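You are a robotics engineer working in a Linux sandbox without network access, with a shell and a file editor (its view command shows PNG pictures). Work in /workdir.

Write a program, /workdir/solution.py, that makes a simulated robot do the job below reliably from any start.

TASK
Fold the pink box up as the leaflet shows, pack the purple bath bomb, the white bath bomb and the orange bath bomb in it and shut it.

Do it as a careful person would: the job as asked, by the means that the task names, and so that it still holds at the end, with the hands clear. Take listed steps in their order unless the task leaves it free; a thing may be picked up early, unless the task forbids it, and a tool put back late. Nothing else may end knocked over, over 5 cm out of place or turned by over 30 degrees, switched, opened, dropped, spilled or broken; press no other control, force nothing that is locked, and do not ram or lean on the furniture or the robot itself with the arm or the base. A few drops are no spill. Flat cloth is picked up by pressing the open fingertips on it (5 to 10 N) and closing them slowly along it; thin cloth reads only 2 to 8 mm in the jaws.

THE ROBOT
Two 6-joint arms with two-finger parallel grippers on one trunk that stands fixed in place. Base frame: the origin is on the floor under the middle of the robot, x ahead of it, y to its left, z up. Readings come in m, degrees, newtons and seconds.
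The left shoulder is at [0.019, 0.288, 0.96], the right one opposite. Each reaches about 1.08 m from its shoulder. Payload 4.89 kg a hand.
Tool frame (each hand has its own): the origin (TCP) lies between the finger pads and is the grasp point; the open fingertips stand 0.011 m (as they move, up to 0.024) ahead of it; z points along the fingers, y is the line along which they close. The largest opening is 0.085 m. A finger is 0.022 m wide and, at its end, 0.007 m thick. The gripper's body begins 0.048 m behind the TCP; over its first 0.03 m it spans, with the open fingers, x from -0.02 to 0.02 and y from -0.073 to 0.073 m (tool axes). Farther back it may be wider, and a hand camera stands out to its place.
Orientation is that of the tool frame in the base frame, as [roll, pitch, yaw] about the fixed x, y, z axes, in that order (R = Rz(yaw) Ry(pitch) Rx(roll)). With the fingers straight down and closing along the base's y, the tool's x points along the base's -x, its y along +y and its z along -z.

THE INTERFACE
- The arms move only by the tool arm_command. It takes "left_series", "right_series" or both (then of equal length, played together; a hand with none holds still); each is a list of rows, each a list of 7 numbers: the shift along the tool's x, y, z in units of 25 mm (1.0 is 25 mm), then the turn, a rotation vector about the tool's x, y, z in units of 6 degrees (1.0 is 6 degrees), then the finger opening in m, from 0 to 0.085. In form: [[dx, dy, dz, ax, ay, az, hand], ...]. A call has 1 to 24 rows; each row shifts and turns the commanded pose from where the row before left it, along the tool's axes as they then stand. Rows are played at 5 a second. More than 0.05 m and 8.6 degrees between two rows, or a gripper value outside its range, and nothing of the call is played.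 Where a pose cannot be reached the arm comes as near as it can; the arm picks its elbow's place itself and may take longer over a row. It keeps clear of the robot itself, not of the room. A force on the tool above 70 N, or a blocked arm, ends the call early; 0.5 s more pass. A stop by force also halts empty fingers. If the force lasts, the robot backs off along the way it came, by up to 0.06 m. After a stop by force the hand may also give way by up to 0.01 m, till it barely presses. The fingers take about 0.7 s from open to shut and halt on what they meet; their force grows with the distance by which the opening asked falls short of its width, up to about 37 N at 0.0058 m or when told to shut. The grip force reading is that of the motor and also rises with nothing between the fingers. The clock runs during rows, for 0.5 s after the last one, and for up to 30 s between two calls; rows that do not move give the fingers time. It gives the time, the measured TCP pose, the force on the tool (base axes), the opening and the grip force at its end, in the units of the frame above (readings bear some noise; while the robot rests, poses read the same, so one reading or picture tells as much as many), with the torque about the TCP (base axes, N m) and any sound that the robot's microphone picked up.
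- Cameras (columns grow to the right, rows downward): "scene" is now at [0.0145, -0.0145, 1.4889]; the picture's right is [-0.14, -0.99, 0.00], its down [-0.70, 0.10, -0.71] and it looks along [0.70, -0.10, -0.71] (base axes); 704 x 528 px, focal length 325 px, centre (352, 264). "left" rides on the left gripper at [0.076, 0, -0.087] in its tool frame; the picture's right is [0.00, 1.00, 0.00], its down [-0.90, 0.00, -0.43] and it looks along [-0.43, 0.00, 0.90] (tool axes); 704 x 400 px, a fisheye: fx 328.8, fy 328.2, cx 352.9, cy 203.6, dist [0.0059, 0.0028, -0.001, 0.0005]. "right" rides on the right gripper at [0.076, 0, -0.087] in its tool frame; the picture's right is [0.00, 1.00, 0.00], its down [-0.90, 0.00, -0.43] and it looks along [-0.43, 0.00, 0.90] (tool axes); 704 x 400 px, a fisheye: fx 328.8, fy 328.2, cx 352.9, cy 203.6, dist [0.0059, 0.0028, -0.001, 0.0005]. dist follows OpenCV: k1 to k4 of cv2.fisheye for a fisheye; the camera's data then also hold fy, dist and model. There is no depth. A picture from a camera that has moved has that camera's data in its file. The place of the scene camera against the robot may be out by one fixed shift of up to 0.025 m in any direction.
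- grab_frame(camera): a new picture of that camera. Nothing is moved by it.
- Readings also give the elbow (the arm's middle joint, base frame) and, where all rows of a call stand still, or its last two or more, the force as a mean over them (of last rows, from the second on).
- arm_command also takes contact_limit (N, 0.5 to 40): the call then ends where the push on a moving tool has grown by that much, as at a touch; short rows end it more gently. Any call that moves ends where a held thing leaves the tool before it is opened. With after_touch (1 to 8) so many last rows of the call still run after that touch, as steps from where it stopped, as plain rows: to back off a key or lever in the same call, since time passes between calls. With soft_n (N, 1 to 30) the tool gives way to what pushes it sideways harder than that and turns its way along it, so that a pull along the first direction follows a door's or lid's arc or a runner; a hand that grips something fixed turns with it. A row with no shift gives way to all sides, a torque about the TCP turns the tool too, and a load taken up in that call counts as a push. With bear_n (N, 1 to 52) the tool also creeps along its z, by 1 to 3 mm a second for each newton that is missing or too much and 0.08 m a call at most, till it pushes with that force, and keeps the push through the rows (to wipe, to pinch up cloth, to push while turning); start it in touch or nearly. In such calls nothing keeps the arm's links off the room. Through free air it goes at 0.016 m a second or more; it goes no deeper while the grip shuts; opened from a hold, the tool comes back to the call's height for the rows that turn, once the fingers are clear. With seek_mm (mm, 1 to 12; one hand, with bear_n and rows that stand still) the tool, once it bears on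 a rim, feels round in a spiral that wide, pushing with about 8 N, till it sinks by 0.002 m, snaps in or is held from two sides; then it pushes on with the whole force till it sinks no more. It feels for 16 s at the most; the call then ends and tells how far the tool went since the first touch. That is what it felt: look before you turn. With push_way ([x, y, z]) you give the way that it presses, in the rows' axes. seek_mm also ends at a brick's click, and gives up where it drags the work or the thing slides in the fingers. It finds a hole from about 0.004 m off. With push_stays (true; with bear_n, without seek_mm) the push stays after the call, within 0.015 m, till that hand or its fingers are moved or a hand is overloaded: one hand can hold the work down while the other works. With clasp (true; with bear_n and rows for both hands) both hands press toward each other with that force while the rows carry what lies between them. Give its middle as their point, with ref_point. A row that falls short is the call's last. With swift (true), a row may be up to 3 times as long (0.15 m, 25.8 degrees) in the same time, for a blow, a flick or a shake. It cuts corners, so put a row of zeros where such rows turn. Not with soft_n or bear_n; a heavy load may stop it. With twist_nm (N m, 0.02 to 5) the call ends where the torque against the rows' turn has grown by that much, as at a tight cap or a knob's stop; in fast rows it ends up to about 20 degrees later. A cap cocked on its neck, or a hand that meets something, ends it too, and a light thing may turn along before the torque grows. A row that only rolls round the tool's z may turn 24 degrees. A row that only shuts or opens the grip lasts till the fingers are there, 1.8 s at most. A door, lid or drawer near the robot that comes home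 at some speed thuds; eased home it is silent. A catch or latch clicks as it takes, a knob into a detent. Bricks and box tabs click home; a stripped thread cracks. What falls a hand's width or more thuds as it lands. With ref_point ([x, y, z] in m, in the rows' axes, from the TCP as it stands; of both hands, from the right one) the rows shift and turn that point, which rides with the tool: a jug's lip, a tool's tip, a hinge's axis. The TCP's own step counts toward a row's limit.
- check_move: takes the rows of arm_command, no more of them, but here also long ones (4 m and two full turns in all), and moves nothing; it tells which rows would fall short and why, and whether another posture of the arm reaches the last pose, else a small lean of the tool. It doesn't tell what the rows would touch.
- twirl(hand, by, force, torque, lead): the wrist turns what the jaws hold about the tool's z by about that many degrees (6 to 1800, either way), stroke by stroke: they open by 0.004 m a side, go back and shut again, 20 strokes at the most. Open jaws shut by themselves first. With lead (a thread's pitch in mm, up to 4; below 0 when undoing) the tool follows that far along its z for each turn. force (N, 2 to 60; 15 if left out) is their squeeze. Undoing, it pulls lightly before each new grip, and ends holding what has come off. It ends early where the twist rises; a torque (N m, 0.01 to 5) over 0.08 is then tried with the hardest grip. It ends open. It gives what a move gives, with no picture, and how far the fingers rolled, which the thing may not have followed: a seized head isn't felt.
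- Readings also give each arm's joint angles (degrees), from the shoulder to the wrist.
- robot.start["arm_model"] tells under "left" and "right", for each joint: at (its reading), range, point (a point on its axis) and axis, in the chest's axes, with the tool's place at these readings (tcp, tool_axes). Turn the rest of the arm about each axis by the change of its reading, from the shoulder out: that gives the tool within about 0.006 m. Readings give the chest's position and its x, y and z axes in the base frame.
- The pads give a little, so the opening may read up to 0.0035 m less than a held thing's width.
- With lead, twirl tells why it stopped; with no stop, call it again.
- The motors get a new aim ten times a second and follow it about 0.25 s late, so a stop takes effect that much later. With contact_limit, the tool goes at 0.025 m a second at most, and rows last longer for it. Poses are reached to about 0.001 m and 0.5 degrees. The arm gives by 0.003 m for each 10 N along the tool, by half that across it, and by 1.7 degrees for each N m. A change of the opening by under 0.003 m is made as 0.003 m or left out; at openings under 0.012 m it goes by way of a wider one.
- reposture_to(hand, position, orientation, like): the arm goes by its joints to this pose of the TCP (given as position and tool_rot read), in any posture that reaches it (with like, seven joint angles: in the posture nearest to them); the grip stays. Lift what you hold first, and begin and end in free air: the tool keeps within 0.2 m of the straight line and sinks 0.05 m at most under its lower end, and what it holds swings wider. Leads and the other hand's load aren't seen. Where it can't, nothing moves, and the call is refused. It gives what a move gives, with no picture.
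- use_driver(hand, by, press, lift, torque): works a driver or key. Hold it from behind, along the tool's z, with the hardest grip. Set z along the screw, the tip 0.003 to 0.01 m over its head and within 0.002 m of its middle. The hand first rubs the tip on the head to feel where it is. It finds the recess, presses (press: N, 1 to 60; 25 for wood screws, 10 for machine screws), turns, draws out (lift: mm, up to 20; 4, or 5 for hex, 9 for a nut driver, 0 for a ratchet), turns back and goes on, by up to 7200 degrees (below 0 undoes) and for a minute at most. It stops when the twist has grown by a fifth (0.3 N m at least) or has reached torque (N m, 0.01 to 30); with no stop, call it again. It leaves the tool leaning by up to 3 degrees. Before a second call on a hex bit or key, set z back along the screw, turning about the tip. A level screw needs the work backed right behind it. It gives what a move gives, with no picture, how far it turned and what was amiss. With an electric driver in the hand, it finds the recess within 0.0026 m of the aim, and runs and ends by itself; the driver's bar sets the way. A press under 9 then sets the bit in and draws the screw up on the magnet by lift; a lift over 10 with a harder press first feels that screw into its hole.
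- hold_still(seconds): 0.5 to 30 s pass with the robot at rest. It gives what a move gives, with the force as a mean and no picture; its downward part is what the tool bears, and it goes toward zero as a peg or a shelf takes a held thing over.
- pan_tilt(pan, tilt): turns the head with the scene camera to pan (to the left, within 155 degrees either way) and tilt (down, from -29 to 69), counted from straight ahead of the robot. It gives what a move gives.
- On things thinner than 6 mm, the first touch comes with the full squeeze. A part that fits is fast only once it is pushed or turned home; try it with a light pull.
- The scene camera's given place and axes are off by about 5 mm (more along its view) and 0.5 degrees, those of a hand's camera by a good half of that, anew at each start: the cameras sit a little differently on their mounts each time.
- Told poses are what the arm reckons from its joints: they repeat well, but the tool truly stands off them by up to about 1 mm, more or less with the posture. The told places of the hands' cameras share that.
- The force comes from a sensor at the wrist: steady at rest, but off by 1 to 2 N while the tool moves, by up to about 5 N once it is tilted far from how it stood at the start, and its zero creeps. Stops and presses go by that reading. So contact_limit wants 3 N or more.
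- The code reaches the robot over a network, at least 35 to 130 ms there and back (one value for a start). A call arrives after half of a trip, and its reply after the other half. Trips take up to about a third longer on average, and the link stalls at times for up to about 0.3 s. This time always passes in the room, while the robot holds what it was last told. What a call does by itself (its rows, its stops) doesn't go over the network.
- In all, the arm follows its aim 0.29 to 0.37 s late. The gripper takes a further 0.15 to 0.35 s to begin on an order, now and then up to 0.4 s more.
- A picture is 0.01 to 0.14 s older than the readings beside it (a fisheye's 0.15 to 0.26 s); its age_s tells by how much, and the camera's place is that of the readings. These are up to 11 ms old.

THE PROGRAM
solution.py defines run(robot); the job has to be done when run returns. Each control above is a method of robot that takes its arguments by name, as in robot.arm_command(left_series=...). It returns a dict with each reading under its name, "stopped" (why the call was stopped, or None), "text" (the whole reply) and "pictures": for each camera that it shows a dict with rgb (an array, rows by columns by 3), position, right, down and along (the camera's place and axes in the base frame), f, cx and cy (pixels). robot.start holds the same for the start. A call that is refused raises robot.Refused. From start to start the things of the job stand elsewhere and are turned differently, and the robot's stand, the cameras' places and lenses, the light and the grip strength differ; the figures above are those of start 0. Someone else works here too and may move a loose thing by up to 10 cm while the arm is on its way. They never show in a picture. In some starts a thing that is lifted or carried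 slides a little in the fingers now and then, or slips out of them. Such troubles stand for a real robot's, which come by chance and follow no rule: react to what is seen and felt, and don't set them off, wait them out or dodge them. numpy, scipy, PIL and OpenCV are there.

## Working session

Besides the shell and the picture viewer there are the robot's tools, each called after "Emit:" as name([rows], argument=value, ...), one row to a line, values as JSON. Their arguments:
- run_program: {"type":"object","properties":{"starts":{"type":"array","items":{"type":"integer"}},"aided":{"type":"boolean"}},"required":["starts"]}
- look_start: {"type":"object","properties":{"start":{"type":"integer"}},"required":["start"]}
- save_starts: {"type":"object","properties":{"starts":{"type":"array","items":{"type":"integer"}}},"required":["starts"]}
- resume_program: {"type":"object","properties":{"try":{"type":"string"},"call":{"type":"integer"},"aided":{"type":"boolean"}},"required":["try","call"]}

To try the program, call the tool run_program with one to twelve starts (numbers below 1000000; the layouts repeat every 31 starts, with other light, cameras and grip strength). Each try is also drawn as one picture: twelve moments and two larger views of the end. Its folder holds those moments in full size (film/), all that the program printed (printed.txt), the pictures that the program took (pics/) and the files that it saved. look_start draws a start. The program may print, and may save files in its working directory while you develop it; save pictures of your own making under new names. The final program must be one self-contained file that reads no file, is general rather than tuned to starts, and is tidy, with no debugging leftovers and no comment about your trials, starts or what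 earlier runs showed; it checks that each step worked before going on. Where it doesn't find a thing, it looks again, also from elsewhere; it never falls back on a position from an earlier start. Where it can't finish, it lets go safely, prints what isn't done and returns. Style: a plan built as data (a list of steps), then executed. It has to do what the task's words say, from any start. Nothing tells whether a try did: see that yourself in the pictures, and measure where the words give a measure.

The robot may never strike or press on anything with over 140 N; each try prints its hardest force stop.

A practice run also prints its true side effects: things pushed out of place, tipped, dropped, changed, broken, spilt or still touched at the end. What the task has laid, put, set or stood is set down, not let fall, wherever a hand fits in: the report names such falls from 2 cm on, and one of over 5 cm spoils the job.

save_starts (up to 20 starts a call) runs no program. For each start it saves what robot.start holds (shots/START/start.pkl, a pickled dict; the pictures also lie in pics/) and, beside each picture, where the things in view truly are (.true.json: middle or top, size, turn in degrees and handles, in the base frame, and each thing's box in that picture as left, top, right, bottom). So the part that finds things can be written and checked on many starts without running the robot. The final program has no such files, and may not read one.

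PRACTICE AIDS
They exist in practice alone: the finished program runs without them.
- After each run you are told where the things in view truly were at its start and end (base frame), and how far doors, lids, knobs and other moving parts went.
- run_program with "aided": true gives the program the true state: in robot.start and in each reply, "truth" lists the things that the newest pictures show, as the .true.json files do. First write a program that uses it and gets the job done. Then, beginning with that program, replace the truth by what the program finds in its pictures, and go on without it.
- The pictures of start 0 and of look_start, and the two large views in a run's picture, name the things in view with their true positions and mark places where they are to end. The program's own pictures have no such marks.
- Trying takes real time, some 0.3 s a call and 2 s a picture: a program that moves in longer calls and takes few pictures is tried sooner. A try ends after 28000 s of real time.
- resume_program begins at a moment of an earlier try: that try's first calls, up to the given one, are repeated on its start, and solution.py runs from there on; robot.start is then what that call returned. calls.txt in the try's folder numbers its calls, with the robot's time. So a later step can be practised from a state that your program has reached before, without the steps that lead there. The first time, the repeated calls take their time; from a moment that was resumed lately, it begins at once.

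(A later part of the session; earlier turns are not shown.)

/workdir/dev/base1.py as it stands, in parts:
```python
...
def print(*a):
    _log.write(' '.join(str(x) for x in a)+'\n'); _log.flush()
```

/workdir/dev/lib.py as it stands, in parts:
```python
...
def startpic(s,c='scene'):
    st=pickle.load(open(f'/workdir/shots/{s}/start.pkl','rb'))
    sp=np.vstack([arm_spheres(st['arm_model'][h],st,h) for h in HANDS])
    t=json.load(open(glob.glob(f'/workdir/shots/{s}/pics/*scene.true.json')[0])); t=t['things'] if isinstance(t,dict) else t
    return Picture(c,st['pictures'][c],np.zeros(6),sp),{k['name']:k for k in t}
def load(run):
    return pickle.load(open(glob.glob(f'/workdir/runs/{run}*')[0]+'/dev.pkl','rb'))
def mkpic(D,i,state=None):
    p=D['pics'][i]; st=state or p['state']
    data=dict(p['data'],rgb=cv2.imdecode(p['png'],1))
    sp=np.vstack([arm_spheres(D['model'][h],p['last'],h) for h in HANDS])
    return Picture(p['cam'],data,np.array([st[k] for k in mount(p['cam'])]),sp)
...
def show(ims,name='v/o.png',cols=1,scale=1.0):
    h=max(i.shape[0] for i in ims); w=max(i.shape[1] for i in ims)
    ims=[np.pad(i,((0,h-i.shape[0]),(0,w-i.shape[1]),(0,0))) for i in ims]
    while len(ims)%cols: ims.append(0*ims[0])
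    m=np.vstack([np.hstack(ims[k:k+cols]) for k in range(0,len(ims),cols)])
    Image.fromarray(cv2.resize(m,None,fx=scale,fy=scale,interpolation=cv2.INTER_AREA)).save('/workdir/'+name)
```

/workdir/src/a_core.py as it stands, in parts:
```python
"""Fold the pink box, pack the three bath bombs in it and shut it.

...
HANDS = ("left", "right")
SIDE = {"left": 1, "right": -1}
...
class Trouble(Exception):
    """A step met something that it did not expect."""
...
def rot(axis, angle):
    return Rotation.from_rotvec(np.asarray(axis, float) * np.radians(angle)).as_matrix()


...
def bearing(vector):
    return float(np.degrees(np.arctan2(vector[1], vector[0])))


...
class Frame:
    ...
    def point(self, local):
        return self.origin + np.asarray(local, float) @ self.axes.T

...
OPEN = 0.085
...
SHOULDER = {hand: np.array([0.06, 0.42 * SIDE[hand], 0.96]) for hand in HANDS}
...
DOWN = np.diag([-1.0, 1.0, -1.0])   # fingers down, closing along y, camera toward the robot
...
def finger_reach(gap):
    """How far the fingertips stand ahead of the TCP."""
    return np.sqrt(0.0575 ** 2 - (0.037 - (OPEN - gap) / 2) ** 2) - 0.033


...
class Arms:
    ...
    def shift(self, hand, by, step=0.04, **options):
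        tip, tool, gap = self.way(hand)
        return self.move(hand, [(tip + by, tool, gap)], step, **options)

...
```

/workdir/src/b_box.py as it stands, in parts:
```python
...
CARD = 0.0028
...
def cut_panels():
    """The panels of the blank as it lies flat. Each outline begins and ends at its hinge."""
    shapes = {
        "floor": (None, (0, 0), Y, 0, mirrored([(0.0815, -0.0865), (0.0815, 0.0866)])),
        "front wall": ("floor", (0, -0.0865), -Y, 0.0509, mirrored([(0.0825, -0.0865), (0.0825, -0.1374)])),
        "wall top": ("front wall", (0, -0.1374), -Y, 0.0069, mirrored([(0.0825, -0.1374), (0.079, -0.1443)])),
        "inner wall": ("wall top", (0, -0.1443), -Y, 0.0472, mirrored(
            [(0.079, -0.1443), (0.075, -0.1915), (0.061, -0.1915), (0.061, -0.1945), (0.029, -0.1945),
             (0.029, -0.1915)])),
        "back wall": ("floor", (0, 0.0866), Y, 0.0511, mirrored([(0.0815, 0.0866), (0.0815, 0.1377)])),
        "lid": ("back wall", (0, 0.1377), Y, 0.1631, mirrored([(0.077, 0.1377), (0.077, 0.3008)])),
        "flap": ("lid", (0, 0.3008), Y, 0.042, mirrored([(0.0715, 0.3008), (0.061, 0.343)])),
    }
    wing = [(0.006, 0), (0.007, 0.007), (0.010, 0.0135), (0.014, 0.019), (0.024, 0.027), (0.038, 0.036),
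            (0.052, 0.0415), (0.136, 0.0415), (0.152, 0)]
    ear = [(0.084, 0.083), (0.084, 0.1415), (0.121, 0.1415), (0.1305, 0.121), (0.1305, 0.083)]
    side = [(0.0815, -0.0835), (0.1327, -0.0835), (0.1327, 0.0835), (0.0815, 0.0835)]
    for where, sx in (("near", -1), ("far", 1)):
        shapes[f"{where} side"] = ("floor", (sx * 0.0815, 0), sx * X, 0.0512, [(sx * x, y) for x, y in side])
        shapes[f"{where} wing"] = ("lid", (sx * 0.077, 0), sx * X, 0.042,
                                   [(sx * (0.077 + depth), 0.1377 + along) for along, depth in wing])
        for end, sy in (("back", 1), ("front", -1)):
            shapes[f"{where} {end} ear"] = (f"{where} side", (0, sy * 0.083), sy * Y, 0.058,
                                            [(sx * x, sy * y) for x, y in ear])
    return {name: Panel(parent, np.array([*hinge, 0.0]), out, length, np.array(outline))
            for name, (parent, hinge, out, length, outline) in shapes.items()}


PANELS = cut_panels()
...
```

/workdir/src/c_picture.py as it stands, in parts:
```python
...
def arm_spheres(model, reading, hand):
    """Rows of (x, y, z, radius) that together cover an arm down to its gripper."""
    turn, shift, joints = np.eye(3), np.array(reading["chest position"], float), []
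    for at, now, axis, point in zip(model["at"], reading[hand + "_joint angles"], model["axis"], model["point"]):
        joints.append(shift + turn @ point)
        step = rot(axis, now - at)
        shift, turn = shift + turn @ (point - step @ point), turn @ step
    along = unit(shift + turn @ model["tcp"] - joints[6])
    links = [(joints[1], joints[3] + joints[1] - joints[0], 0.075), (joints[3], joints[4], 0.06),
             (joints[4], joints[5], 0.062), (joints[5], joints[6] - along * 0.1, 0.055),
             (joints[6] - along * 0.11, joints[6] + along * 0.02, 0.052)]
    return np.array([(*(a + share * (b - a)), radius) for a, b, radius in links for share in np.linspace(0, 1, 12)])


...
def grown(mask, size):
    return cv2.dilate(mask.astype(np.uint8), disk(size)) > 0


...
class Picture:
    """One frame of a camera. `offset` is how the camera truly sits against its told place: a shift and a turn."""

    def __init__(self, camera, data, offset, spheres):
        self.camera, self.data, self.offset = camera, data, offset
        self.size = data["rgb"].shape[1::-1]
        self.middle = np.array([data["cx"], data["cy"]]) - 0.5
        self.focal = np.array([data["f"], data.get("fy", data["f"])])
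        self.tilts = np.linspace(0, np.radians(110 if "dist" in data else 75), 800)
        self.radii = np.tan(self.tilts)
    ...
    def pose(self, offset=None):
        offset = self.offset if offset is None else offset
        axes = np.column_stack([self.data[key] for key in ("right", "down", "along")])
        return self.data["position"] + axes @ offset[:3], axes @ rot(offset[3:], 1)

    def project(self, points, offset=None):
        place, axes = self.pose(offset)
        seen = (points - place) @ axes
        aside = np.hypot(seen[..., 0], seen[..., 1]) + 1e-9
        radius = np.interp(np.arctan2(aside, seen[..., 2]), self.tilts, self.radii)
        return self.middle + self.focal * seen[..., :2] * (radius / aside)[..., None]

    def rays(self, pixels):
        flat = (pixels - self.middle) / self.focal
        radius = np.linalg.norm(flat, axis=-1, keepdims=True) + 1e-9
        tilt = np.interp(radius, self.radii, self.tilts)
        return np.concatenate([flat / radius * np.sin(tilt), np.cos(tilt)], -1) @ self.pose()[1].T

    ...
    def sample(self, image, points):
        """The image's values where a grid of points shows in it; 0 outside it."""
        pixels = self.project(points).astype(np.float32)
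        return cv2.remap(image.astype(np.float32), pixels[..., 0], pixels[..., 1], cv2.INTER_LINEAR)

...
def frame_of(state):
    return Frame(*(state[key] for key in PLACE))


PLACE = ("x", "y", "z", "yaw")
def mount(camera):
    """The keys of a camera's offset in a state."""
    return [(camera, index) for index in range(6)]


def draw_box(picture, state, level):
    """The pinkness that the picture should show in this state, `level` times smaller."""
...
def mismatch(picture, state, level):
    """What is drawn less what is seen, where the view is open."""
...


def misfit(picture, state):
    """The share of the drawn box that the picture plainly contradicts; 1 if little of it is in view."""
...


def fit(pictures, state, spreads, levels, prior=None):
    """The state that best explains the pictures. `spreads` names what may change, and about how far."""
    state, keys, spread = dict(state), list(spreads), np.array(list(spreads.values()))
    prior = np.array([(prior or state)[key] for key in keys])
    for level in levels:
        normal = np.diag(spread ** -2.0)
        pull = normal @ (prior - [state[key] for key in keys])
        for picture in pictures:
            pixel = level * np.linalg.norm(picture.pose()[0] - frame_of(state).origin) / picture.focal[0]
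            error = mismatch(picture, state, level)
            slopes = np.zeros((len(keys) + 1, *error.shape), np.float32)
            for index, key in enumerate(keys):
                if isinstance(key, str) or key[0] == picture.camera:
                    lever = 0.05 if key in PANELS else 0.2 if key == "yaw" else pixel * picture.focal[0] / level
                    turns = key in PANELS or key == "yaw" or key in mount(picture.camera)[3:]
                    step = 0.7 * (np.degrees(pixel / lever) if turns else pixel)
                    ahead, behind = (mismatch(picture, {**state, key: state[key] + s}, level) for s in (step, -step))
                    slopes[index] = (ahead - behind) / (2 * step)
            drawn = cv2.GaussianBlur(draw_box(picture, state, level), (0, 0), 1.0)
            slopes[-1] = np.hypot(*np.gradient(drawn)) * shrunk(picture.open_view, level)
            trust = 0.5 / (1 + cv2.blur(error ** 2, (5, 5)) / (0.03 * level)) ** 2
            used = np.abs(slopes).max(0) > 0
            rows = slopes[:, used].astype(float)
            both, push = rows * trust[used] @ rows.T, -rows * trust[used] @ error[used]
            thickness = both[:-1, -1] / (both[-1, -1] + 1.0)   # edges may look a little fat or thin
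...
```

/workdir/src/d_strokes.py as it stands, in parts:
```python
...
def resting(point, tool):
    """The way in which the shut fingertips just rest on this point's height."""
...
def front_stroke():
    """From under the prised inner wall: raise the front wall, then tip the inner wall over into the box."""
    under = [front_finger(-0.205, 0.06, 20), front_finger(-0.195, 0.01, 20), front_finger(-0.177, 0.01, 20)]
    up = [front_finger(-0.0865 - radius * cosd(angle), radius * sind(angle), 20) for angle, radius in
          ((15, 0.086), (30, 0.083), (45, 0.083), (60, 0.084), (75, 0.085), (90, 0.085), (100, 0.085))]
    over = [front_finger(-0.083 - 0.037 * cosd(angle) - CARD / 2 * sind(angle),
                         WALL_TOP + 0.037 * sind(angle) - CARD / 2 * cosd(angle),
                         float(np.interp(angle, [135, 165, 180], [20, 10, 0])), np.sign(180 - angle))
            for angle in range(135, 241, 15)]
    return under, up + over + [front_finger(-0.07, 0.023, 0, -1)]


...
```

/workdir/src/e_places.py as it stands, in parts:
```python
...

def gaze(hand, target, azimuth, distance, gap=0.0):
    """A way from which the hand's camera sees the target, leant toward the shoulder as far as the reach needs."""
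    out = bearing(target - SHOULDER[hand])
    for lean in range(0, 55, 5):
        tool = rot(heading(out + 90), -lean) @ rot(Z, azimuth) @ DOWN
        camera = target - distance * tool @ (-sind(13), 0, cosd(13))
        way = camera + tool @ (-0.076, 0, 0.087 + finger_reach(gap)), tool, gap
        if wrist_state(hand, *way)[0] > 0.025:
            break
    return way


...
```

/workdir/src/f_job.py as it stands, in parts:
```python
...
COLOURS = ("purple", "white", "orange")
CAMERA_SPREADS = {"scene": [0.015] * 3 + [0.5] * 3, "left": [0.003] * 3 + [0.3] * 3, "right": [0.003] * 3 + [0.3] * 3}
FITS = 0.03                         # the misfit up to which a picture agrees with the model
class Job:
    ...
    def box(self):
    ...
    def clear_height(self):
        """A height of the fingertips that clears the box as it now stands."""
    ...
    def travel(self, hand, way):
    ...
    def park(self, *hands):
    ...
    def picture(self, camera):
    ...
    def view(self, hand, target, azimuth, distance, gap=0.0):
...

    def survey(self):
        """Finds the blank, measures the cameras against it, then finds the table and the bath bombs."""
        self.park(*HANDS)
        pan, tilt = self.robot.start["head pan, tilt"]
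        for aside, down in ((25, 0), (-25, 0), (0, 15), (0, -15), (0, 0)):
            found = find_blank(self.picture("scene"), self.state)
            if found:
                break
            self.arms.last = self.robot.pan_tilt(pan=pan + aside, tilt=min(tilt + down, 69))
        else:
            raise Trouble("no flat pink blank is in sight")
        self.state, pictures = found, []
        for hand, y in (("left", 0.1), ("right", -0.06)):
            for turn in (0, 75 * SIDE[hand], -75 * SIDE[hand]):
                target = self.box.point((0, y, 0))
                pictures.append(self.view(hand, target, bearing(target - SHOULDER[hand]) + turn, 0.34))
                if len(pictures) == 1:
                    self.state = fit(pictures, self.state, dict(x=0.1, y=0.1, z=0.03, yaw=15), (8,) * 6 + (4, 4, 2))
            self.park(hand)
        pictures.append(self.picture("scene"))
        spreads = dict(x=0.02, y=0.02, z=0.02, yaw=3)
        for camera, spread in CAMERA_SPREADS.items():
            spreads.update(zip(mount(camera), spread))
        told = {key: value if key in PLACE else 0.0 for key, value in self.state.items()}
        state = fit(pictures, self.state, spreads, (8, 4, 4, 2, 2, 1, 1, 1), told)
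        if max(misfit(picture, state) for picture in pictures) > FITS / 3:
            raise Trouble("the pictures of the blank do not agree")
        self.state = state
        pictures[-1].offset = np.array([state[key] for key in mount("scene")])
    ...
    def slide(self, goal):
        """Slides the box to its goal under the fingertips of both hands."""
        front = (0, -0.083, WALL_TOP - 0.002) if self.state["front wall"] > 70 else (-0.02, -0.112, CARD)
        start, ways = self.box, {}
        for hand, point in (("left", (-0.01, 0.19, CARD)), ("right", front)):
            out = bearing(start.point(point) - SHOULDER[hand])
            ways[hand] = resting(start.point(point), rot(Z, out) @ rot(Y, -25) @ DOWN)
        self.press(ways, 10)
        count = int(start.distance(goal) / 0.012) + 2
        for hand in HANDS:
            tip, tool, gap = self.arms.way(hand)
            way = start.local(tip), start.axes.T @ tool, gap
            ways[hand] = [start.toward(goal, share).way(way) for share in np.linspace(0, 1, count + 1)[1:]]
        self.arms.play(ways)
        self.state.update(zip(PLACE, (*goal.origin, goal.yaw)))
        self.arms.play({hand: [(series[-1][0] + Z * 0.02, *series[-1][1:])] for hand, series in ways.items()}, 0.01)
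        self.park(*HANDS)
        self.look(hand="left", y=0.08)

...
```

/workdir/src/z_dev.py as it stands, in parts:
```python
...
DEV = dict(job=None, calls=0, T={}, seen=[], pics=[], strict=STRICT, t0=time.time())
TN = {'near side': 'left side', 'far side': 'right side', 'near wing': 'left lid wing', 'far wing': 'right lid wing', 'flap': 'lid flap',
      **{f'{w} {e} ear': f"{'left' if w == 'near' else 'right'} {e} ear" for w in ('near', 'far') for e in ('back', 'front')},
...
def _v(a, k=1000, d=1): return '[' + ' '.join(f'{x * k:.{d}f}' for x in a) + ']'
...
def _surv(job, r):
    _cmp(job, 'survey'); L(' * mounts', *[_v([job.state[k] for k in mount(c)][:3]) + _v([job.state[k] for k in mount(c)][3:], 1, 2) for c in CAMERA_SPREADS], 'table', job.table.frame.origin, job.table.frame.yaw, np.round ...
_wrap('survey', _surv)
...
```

View /workdir/v/041_start5.png

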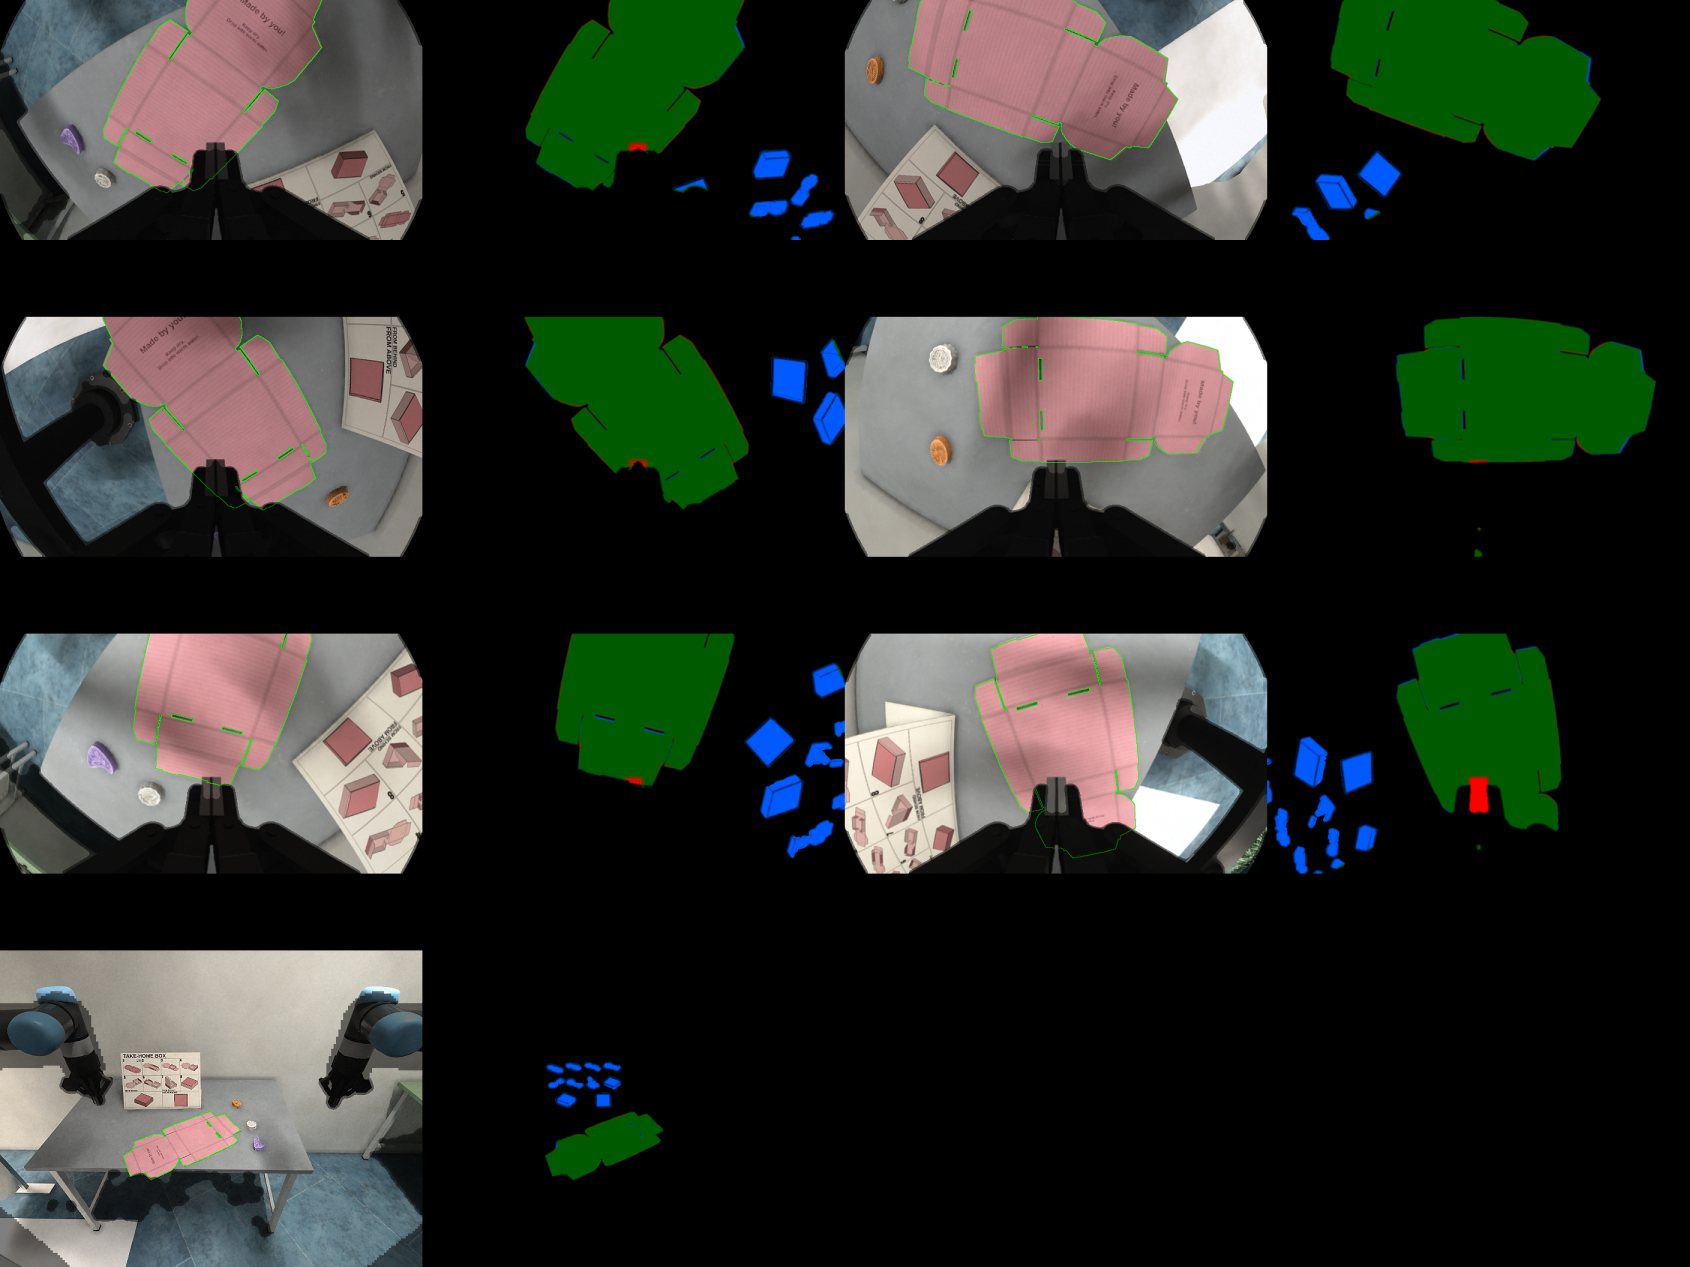

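View /workdir/v/041_start2.png

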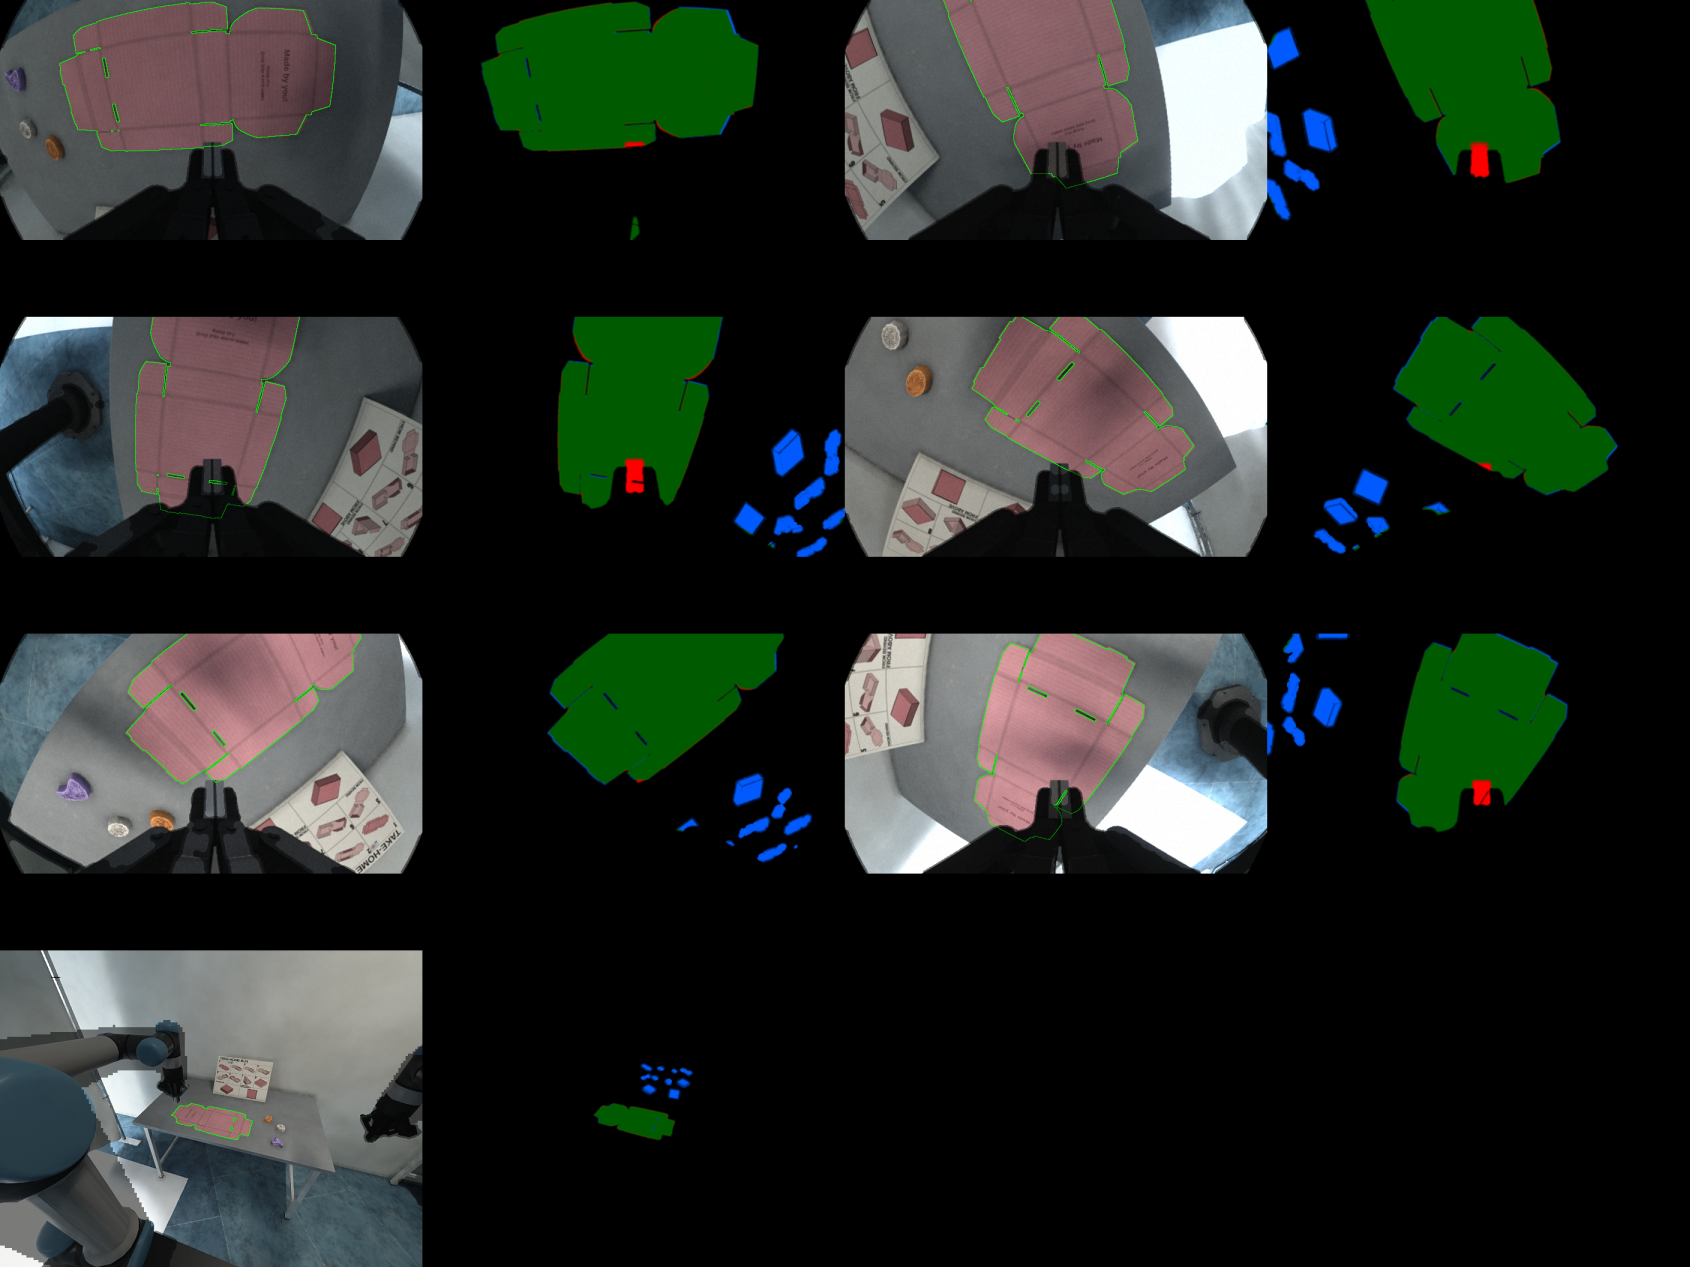

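```bash
cd /workdir && python3 - <<'E'
import re
f='src/c_picture.py'; s=open(f).read()
s=s.replace('''    return np.array([(*(a + share * (b - a)), radius) for a, b, radius in links for share in np.linspace(0, 1, 12)])
''','''    tool = Rotation.from_euler("xyz", reading[hand + "_tool_rot"], degrees=True).as_matrix()
    gap = np.clip(reading[hand + "_finger_gap"], 0, OPEN)
    for side in (-1, 1):
        pad = reading[hand + "_position"] + tool @ (0, side * (gap / 2 + 0.003), finger_reach(gap) - 0.002)
        links.append((pad, pad - tool[:, 2] * 0.04, 0.013))
    return np.array([(*(a + share * (b - a)), radius) for a, b, radius in links for share in np.linspace(0, 1, 12)])
''').replace('together cover an arm down to its gripper','together cover an arm and its fingers')
open(f,'w').write(s)
E
cat > /tmp/s2.py <<'E'
exec(open('/workdir/dev/lib.py').read())
ims=[]
for run,idx in (('041_start5',(1,3)),('041_start2',(0,3))):
    D=load(run); P=D['pics']
    pics=[mkpic(D,i) for i in range(1,8)]
    st=dict(P[7]['state']); st.update(zip(PLACE,P[7]['frame']))
    print(run,[ (k,v['centre']) for k,v in P[7]['truth'].items()])
    spreads = dict(x=0.02, y=0.02, yaw=3)
    for camera, spread in CAMERA_SPREADS.items(): spreads.update(zip(mount(camera), spread))
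    told = {key: value if key in PLACE else 0.0 for key, value in st.items()}
    s=fit(pics, st, spreads, (8, 4, 4, 2, 2, 1, 1, 1), told)
    print([round(float(s[k]),4) for k in PLACE],np.array(P[7]['frame']))
    for c in CAMERA_SPREADS: print(c,np.array([s[k] for k in mount(c)]))
    print([round(float(misfit(p,s)),4) for p in pics])
    for i in idx:
        p=pics[i]; p.offset=np.array([s[k] for k in mount(p.camera)])
        c=0.0004; ys=np.arange(0.36,-0.21,-c); xs=np.arange(0.145,-0.145,-c)
        g=frame_of(s).point(xs[:,None,None]*X+ys[None,:,None]*Y+Z*CARD)
        im=p.sample(p.data['rgb'],g).astype(np.uint8).copy()
        for pn in PANELS.values():
            o=np.column_stack([(0.36-pn.outline[:,1])/c,(0.145-pn.outline[:,0])/c]); cv2.polylines(im,[np.round(o*16).astype(np.int32)],True,(0,255,0),1,shift=4)
        ims.append(im)
show(ims[:2],'v/o.png'); show(ims[2:],'v/o2.png')
E
python3 /tmp/s2.py
```

```text
041_start5 [('purple bath bomb', [0.703, -0.198, 0.75]), ('white bath bomb', [0.825, -0.185, 0.751]), ('orange bath bomb', [1.004, -0.127, 0.75])]
[0.7598, 0.0711, 0.74, 31.452] [ 0.7601  0.071   0.74   31.2501]
scene [ 0.0015  0.0094  0.0058 -0.0544 -0.0135  0.1099]
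left [-0.001  -0.0003  0.0046  0.0398 -0.0566 -0.3134]
right [ 0.0012 -0.0001  0.0057  0.075   0.0748 -0.3256]
[0.0, 0.0, 0.0, 0.0, 0.0, 0.0, 0.0]
041_start2 [('purple bath bomb', [0.772, -0.13, 0.75]), ('white bath bomb', [0.904, -0.148, 0.751]), ('orange bath bomb', [0.966, -0.069, 0.75])]
[0.8584, 0.227, 0.74, -2.1755] [ 0.8592  0.2266  0.74   -2.    ]
scene [ 0.0027  0.0028 -0.0009 -0.025   0.1648 -0.048 ]
left [ 0.0003 -0.0003  0.0031 -0.1071 -0.0012  0.3716]
right [-0.0003 -0.0006  0.002   0.059  -0.1164  0.0987]
[0.0, 0.0, 0.0, 0.0, 0.0, 0.0, 0.0]
```

View /workdir/v/o.png

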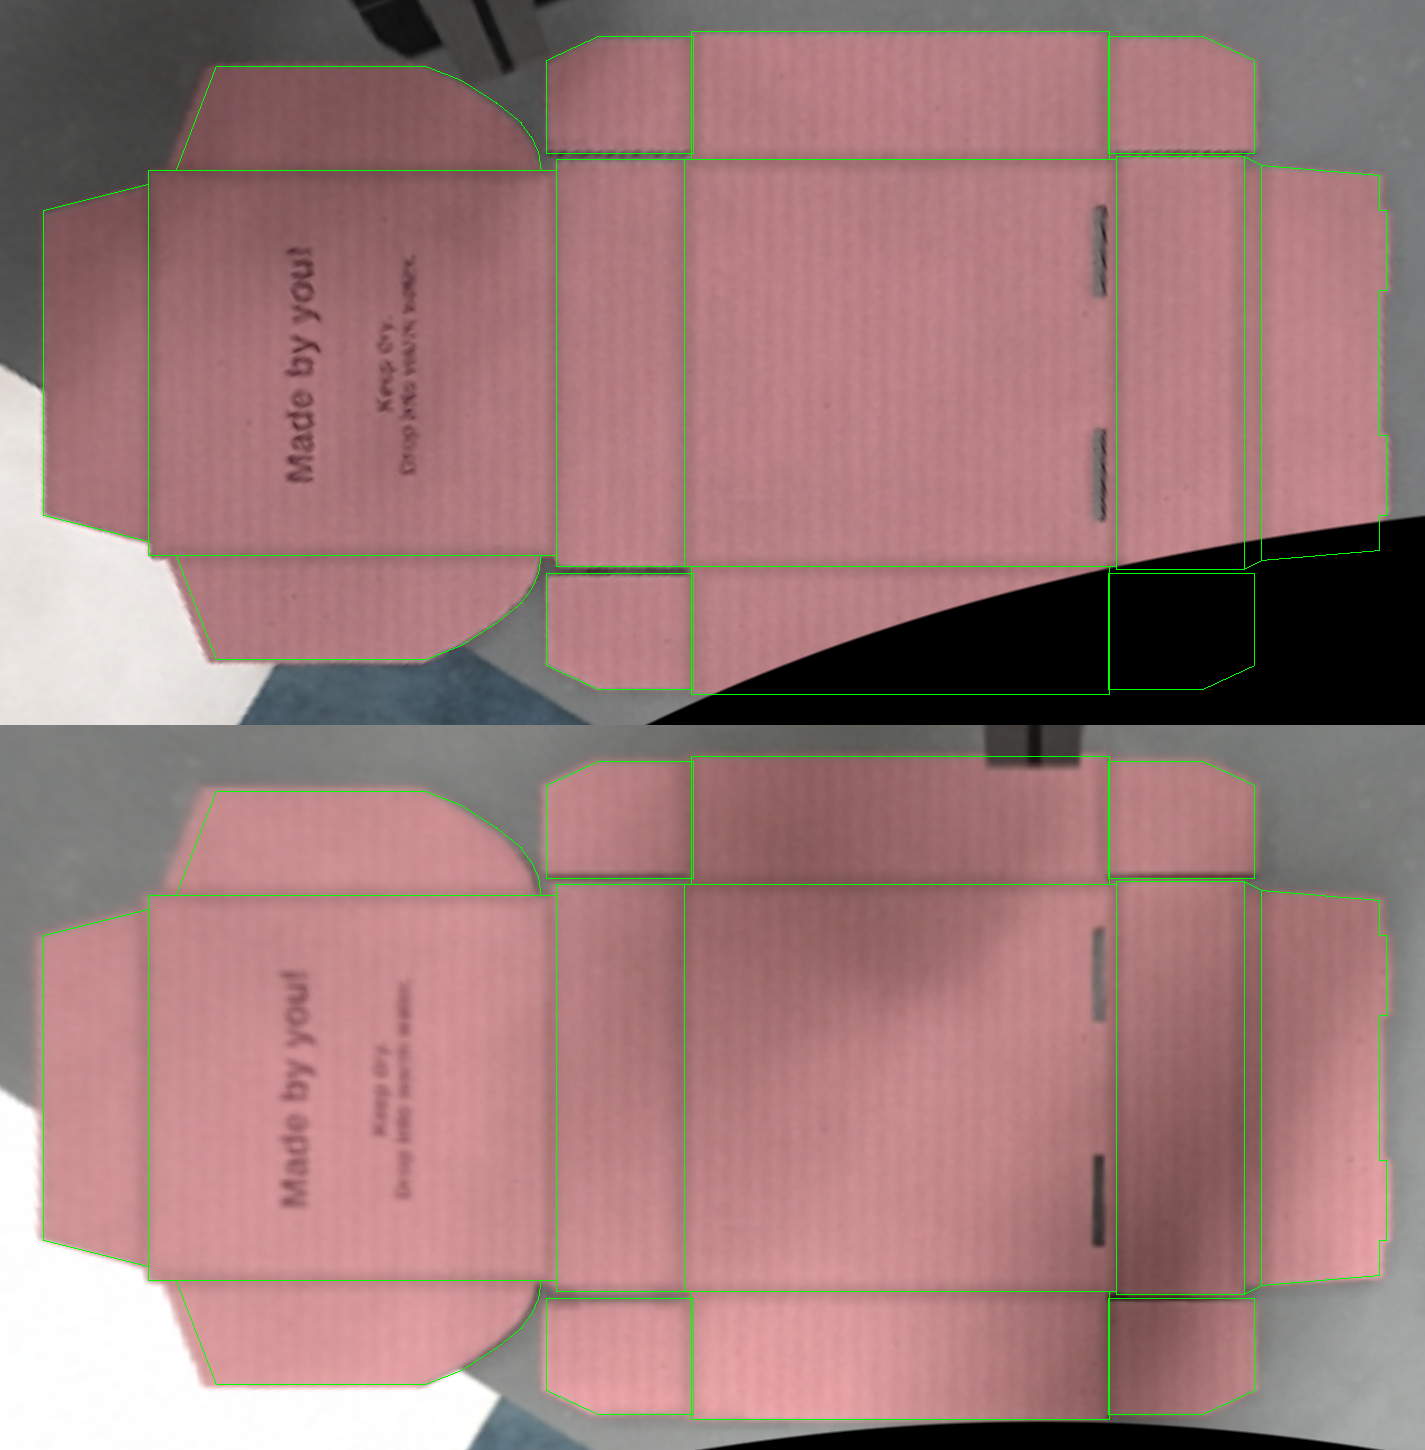

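```bash
cd /workdir && cat > /tmp/s3.py <<'E'
exec(open('/workdir/dev/lib.py').read())
for s in range(0,31):
    try: t=json.load(open(glob.glob(f'/workdir/shots/{s}/pics/*scene.true.json')[0]))
    except IndexError: continue
    t=t['things'] if isinstance(t,dict) else t; T={k['name']:k for k in t}
    b=T.get('pink box')
    def d(a,c):
        a='pink box '+a; c='pink box '+c
        return round(float(np.linalg.norm(np.subtract(T[a]['pivot'],T[c]['pivot']))),4) if a in T and c in T else None
    print(s,b and (b['centre'],b['size']),d('front wall','lid flap'),d('left side','right side'),[T[k]['pivot'][2] for k in T if k.endswith(('lid flap','front wall'))], {k[9:]:v['now'] for k,v in T.items() if abs(v.get('now',0))>0.2})
E
python3 /tmp/s3.py
```

```text
0 ([0.73, 0.008, 0.741], [0.163, 0.173, 0.003]) None 0.1635 [0.741] {}
1 ([0.752, -0.011, 0.741], [0.163, 0.173, 0.003]) 0.388 None [0.741, 0.741] {}
2 ([0.859, 0.227, 0.741], [0.163, 0.173, 0.003]) None None [] {}
3 ([0.759, 0.107, 0.741], [0.163, 0.173, 0.003]) 0.387 None [0.741, 0.741] {}
4 ([0.736, 0.061, 0.741], [0.163, 0.173, 0.003]) None 0.1635 [0.741] {}
5 ([0.76, 0.071, 0.741], [0.163, 0.173, 0.003]) None 0.1629 [0.741] {}
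6 ([0.785, 0.145, 0.741], [0.163, 0.173, 0.003]) None 0.1628 [0.741] {}
7 ([0.77, 0.081, 0.741], [0.163, 0.173, 0.003]) 0.3872 None [0.741, 0.741] {}
8 ([0.728, 0.19, 0.741], [0.163, 0.173, 0.003]) None 0.1627 [0.741] {}
9 ([0.763, 0.135, 0.741], [0.163, 0.173, 0.003]) 0.3873 None [0.741, 0.741] {}
10 ([0.724, 0.169, 0.741], [0.163, 0.173, 0.003]) None 0.1634 [0.741] {}
11 ([0.748, 0.088, 0.741], [0.163, 0.173, 0.003]) None None [0.741] {}
12 ([0.818, 0.075, 0.741], [0.163, 0.173, 0.003]) 0.3868 None [0.741, 0.741] {}
13 ([0.751, 0.161, 0.741], [0.163, 0.173, 0.003]) None None [] {}
14 ([0.794, 0.028, 0.741], [0.163, 0.173, 0.003]) 0.3871 None [0.741, 0.741] {}
15 ([0.744, 0.109, 0.741], [0.163, 0.173, 0.003]) 0.3866 0.1632 [0.741, 0.741] {}
16 ([0.816, 0.159, 0.741], [0.163, 0.173, 0.003]) 0.387 None [0.741, 0.741] {}
17 ([0.78, 0.194, 0.741], [0.163, 0.173, 0.003]) 0.3873 None [0.741, 0.741] {}
18 ([0.772, 0.1, 0.741], [0.163, 0.173, 0.003]) 0.3875 None [0.741, 0.741] {}
19 ([0.783, 0.106, 0.741], [0.163, 0.173, 0.003]) None None [0.741] {}
20 ([0.742, 0.291, 0.741], [0.163, 0.173, 0.003]) 0.387 0.1629 [0.741, 0.741] {}
21 ([0.779, 0.152, 0.741], [0.163, 0.173, 0.003]) None 0.1629 [0.741] {}
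22 ([0.741, 0.023, 0.741], [0.163, 0.173, 0.003]) 0.387 None [0.741, 0.741] {}
23 ([0.771, 0.245, 0.741], [0.163, 0.173, 0.003]) 0.3876 0.1625 [0.741, 0.741] {}
24 ([0.817, 0.117, 0.741], [0.163, 0.173, 0.003]) None 0.163 [0.741] {}
25 ([0.778, 0.199, 0.741], [0.163, 0.173, 0.003]) None 0.1633 [0.741] {}
26 ([0.792, 0.108, 0.741], [0.163, 0.173, 0.003]) None 0.1634 [0.741] {}
27 ([0.85, 0.187, 0.741], [0.163, 0.173, 0.003]) None None [] {}
28 ([0.824, 0.124, 0.741], [0.163, 0.173, 0.003]) 0.3874 None [0.741, 0.741] {}
29 ([0.735, 0.131, 0.741], [0.163, 0.173, 0.003]) 0.3867 0.1629 [0.741, 0.741] {}
30 ([0.859, 0.238, 0.741], [0.163, 0.173, 0.003]) 0.3869 0.1624 [0.741, 0.741] {}
```

```bash
cd /workdir && sed -i 's/(0.052, 0.0415), (0.136, 0.0415), (0.152, 0)\]/(0.052, 0.0418), (0.138, 0.0418), (0.1555, 0)]/; s/wing = \[(0.006, 0), (0.007, 0.007), (0.010, 0.0135), (0.014, 0.019), (0.024, 0.027), (0.038, 0.036),/wing = [(0.0068, 0), (0.008, 0.007), (0.011, 0.0135), (0.015, 0.0185), (0.024, 0.0265), (0.038, 0.0355),/' src/b_box.py && cat > /tmp/s4.py <<'E'
exec(open('/workdir/dev/lib.py').read())
for run in ('041_start5','041_start2'):
    D=load(run); P=D['pics']
    print({k:v for k,v in P[1]['data'].items() if k in('f','fy','cx','cy','dist','age_s')},{k:v for k,v in P[4]['data'].items() if k in('f','fy','cx','cy','dist')})
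    for cam,idx in (('left',(1,2,3)),('right',(4,5,6))):
      for sc in (0.99,1.0,1.01,1.02):
        pics=[mkpic(D,i) for i in idx]
        for p in pics: p.focal=p.focal*sc
        st=dict(P[7]['state']); st.update(zip(PLACE,P[7]['frame']))
        spreads = dict(x=0.02, y=0.02, yaw=3); spreads.update(zip(mount(cam), [.01]*3+[1]*3))
        told = {key: value if key in PLACE else 0.0 for key, value in st.items()}
        s=fit(pics, st, spreads, (4, 4, 2, 2, 1, 1, 1), told)
        print(run,cam,sc,np.array([s[k] for k in PLACE])-P[7]['frame'],np.array([s[k] for k in mount(cam)]),[round(float(((mismatch(p,s,1)*grown(draw_box(p,s,1)>.5,9))**2).sum())) for p in pics])
E
python3 /tmp/s4.py
```

```text
{'f': 328.8, 'cx': 352.9, 'cy': 203.6, 'fy': 328.2, 'dist': array([ 0.0059,  0.0028, -0.001 ,  0.0005]), 'age_s': 0.166} {'f': 328.8, 'cx': 352.9, 'cy': 203.6, 'fy': 328.2, 'dist': array([ 0.0059,  0.0028, -0.001 ,  0.0005])}
041_start5 left 0.99 [-0.001  -0.0007  0.     -0.1442] [-0.0011 -0.0011  0.0083 -0.0454 -0.17    0.0119] [119, 112, 89]
041_start5 left 1.0 [-0.0007 -0.0005  0.      0.0117] [-0.0013 -0.0013  0.0044 -0.1003 -0.1015 -0.1417] [105, 86, 86]
041_start5 left 1.01 [-0.0011 -0.0006  0.     -0.1572] [-0.0012 -0.0003  0.0005  0.0565 -0.1572  0.0398] [93, 72, 89]
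041_start5 left 1.02 [-0.0009 -0.0004  0.     -0.041 ] [-0.0005 -0.0009 -0.0036 -0.0647 -0.227  -0.106 ] [94, 69, 106]
041_start5 right 0.99 [ 0.0001  0.0008  0.     -0.0303] [ 0.0028 -0.0006  0.0101 -0.0312 -0.1813 -0.198 ] [207, 93, 164]
041_start5 right 1.0 [0.0003 0.0003 0.     0.0039] [ 0.0012  0.0002  0.0071  0.1216  0.0527 -0.15  ] [140, 83, 94]
041_start5 right 1.01 [ 0.0005  0.0001  0.     -0.1508] [ 0.0004 -0.0003  0.0032  0.0363  0.125  -0.0006] [132, 89, 86]
041_start5 right 1.02 [ 0.0005  0.0001  0.     -0.1469] [-0.0009 -0.0001 -0.0005  0.0709  0.3264  0.0358] [139, 93, 93]
{'f': 328.8, 'cx': 352.9, 'cy': 203.6, 'fy': 328.2, 'dist': array([ 0.0059,  0.0028, -0.001 ,  0.0005]), 'age_s': 0.2} {'f': 328.8, 'cx': 352.9, 'cy': 203.6, 'fy': 328.2, 'dist': array([ 0.0059,  0.0028, -0.001 ,  0.0005])}
041_start2 left 0.99 [-0.      0.001   0.      0.0444] [-0.0005 -0.0004  0.0071 -0.1844  0.17    0.2321] [164, 59, 64]
041_start2 left 1.0 [-0.0001  0.0009  0.      0.0332] [-0.0004 -0.0003  0.0035 -0.1738  0.1472  0.2437] [125, 51, 73]
041_start2 left 1.01 [0.0002 0.0009 0.     0.1608] [-0.0003 -0.0003 -0.0005 -0.1828  0.1695  0.1198] [126, 46, 82]
041_start2 left 1.02 [0.0002 0.001  0.     0.1482] [ 0.0005 -0.0001 -0.0041 -0.1496  0.0287  0.111 ] [145, 55, 85]
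041_start2 right 0.99 [-0.0014 -0.0007  0.      0.1798] [ 0.0006 -0.0015  0.0062  0.0152 -0.1356 -0.2446] [162, 181, 184]
041_start2 right 1.0 [-0.0014 -0.0009  0.      0.2102] [-0.0002 -0.0018  0.0029 -0.0281 -0.0288 -0.2568] [141, 157, 127]
041_start2 right 1.01 [-0.0012 -0.0011  0.     -0.0984] [-0.0003 -0.002  -0.0007 -0.0639 -0.077   0.0321] [135, 143, 129]
041_start2 right 1.02 [-0.0012 -0.0012  0.     -0.1289] [-0.0015 -0.0015 -0.004  -0.0029  0.0486  0.1669] [171, 138, 138]
```

```bash
cd /workdir && cat > /tmp/ed.py <<'E'
import sys
def sub(f,*pairs):
    f='/workdir/src/'+f; s=open(f).read()
    for a,b in zip(pairs[::2],pairs[1::2]):
        assert s.count(a)==1,(f,s.count(a),a)
        s=s.replace(a,b)
    open(f,'w').write(s)
E
cp /tmp/ed.py dev/ed.py; python3 - <<'E'
exec(open('/workdir/dev/ed.py').read())
sub('c_picture.py',
'''`offset` is how the camera truly sits against its told place: a shift and a turn."""''','''`offset` is how it differs from its told data: a shift, a turn and a zoom."""''',
'axes @ rot(offset[3:], 1)','axes @ rot(offset[3:6], 1)',
'''        place, axes = self.pose(offset)
        seen =''','''        offset = self.offset if offset is None else offset
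        place, axes = self.pose(offset)
        seen =''',
'return self.middle + self.focal * seen[..., :2] * (radius / aside)[..., None]','return self.middle + self.focal * (1 + offset[6]) * seen[..., :2] * (radius / aside)[..., None]',
'flat = (pixels - self.middle) / self.focal','flat = (pixels - self.middle) / self.focal / (1 + self.offset[6])',
'for index in range(6)]','for index in range(7)]',
'''def fit(pictures,''','''def probe(key, picture, state):
    """The change of this key of the state that moves the drawing by about a pixel."""
    angle = 1 / picture.focal[0]
    length = angle * np.linalg.norm(picture.pose()[0] - frame_of(state).origin)
    if key in PANELS or key == "yaw":
        return np.degrees(length / (0.05 if key in PANELS else 0.2))
    return length if key in PLACE or key[1] < 3 else np.degrees(angle) if key[1] < 6 else 2 * angle


def fit(pictures,''',
'''            pixel = level * np.linalg.norm(picture.pose()[0] - frame_of(state).origin) / picture.focal[0]
''','',
'''                    lever = 0.05 if key in PANELS else 0.2 if key == "yaw" else pixel * picture.focal[0] / level
                    turns = key in PANELS or key == "yaw" or key in mount(picture.camera)[3:]
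                    step = 0.7 * (np.degrees(pixel / lever) if turns else pixel)
''','''                    step = 0.7 * level * probe(key, picture, state)
''')
sub('f_job.py',
'''CAMERA_SPREADS = {"scene": [0.015] * 3 + [0.5] * 3, "left": [0.003] * 3 + [0.3] * 3, "right": [0.003] * 3 + [0.3] * 3}''',
'''CAMERA_SPREADS = {"scene": [0.015] * 3 + [0.5] * 3 + [0.01], **dict.fromkeys(HANDS, [0.003] * 3 + [0.3] * 3 + [0.01])}''',
'''        for hand, y in (("left", 0.1), ("right", -0.06)):
            for turn in (0, 75 * SIDE[hand], -75 * SIDE[hand]):
                target = self.box.point((0, y, 0))
                pictures.append(self.view(hand, target, bearing(target - SHOULDER[hand]) + turn, 0.34))
                if len(pictures) == 1:
                    self.state = fit(pictures, self.state, dict(x=0.1, y=0.1, z=0.03, yaw=15), (8,) * 6 + (4, 4, 2))
            self.park(hand)
''','''        for hand, spots in (("left", (0.1, 0.22, 0.0)), ("right", (0.0, -0.12, -0.04))):
            for y, turn, distance in zip(spots, (0, 75, -75), (0.36, 0.27, 0.3)):
                target = self.box.point((0, y, 0))
                pictures.append(self.view(hand, target, bearing(target - SHOULDER[hand]) + turn * SIDE[hand], distance))
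                if len(pictures) == 1:
                    self.state = fit(pictures, self.state, dict(x=0.1, y=0.1, z=0.03, yaw=15), (8,) * 6 + (4, 4, 2))
            if hand == "left":
                self.feel_height()
            self.park(hand)
''',
'spreads = dict(x=0.02, y=0.02, z=0.02, yaw=3)','spreads = dict(x=0.02, y=0.02, yaw=3)',
'''    def survey(self):''','''    def feel_height(self):
        """Measures the height of the table by a touch of the left hand on the blank."""
        point = self.box.point((0, 0.04, CARD))
        tip, tool, gap = resting(point, reaching("left", point))
        self.arms.travel({"left": (tip + Z * 0.03, tool, gap)}, self.clear_height())
        if not self.arms.shift("left", Z * -0.06, contact_limit=5):
            raise Trouble("the fingers did not meet the blank")
        self.arms.shift("left", Z * -0.003)
        self.state["z"] += self.arms.tip("left")[2] - tip[2]

    def survey(self):''',
'''            out = bearing(start.point(point) - SHOULDER[hand])
            ways[hand] = resting(start.point(point), rot(Z, out) @ rot(Y, -25) @ DOWN)
''','''            ways[hand] = resting(start.point(point), reaching(hand, start.point(point)))
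''')
sub('e_places.py','''def gaze(''','''def reaching(hand, point):
    """The tool leant toward the shoulder, which lets the arm reach far."""
    return rot(Z, bearing(point - SHOULDER[hand])) @ rot(Y, -25) @ DOWN


def gaze(''')
sub('z_dev.py',"_v([job.state[k] for k in mount(c)][3:], 1, 2)","_v([job.state[k] for k in mount(c)][3:], 1, 3)")
E
sed -i 's/np.zeros(6),sp/np.zeros(7),sp/' dev/lib.py; ./build strict stop=9
```

```text
1678 lines 86038 bytes
```

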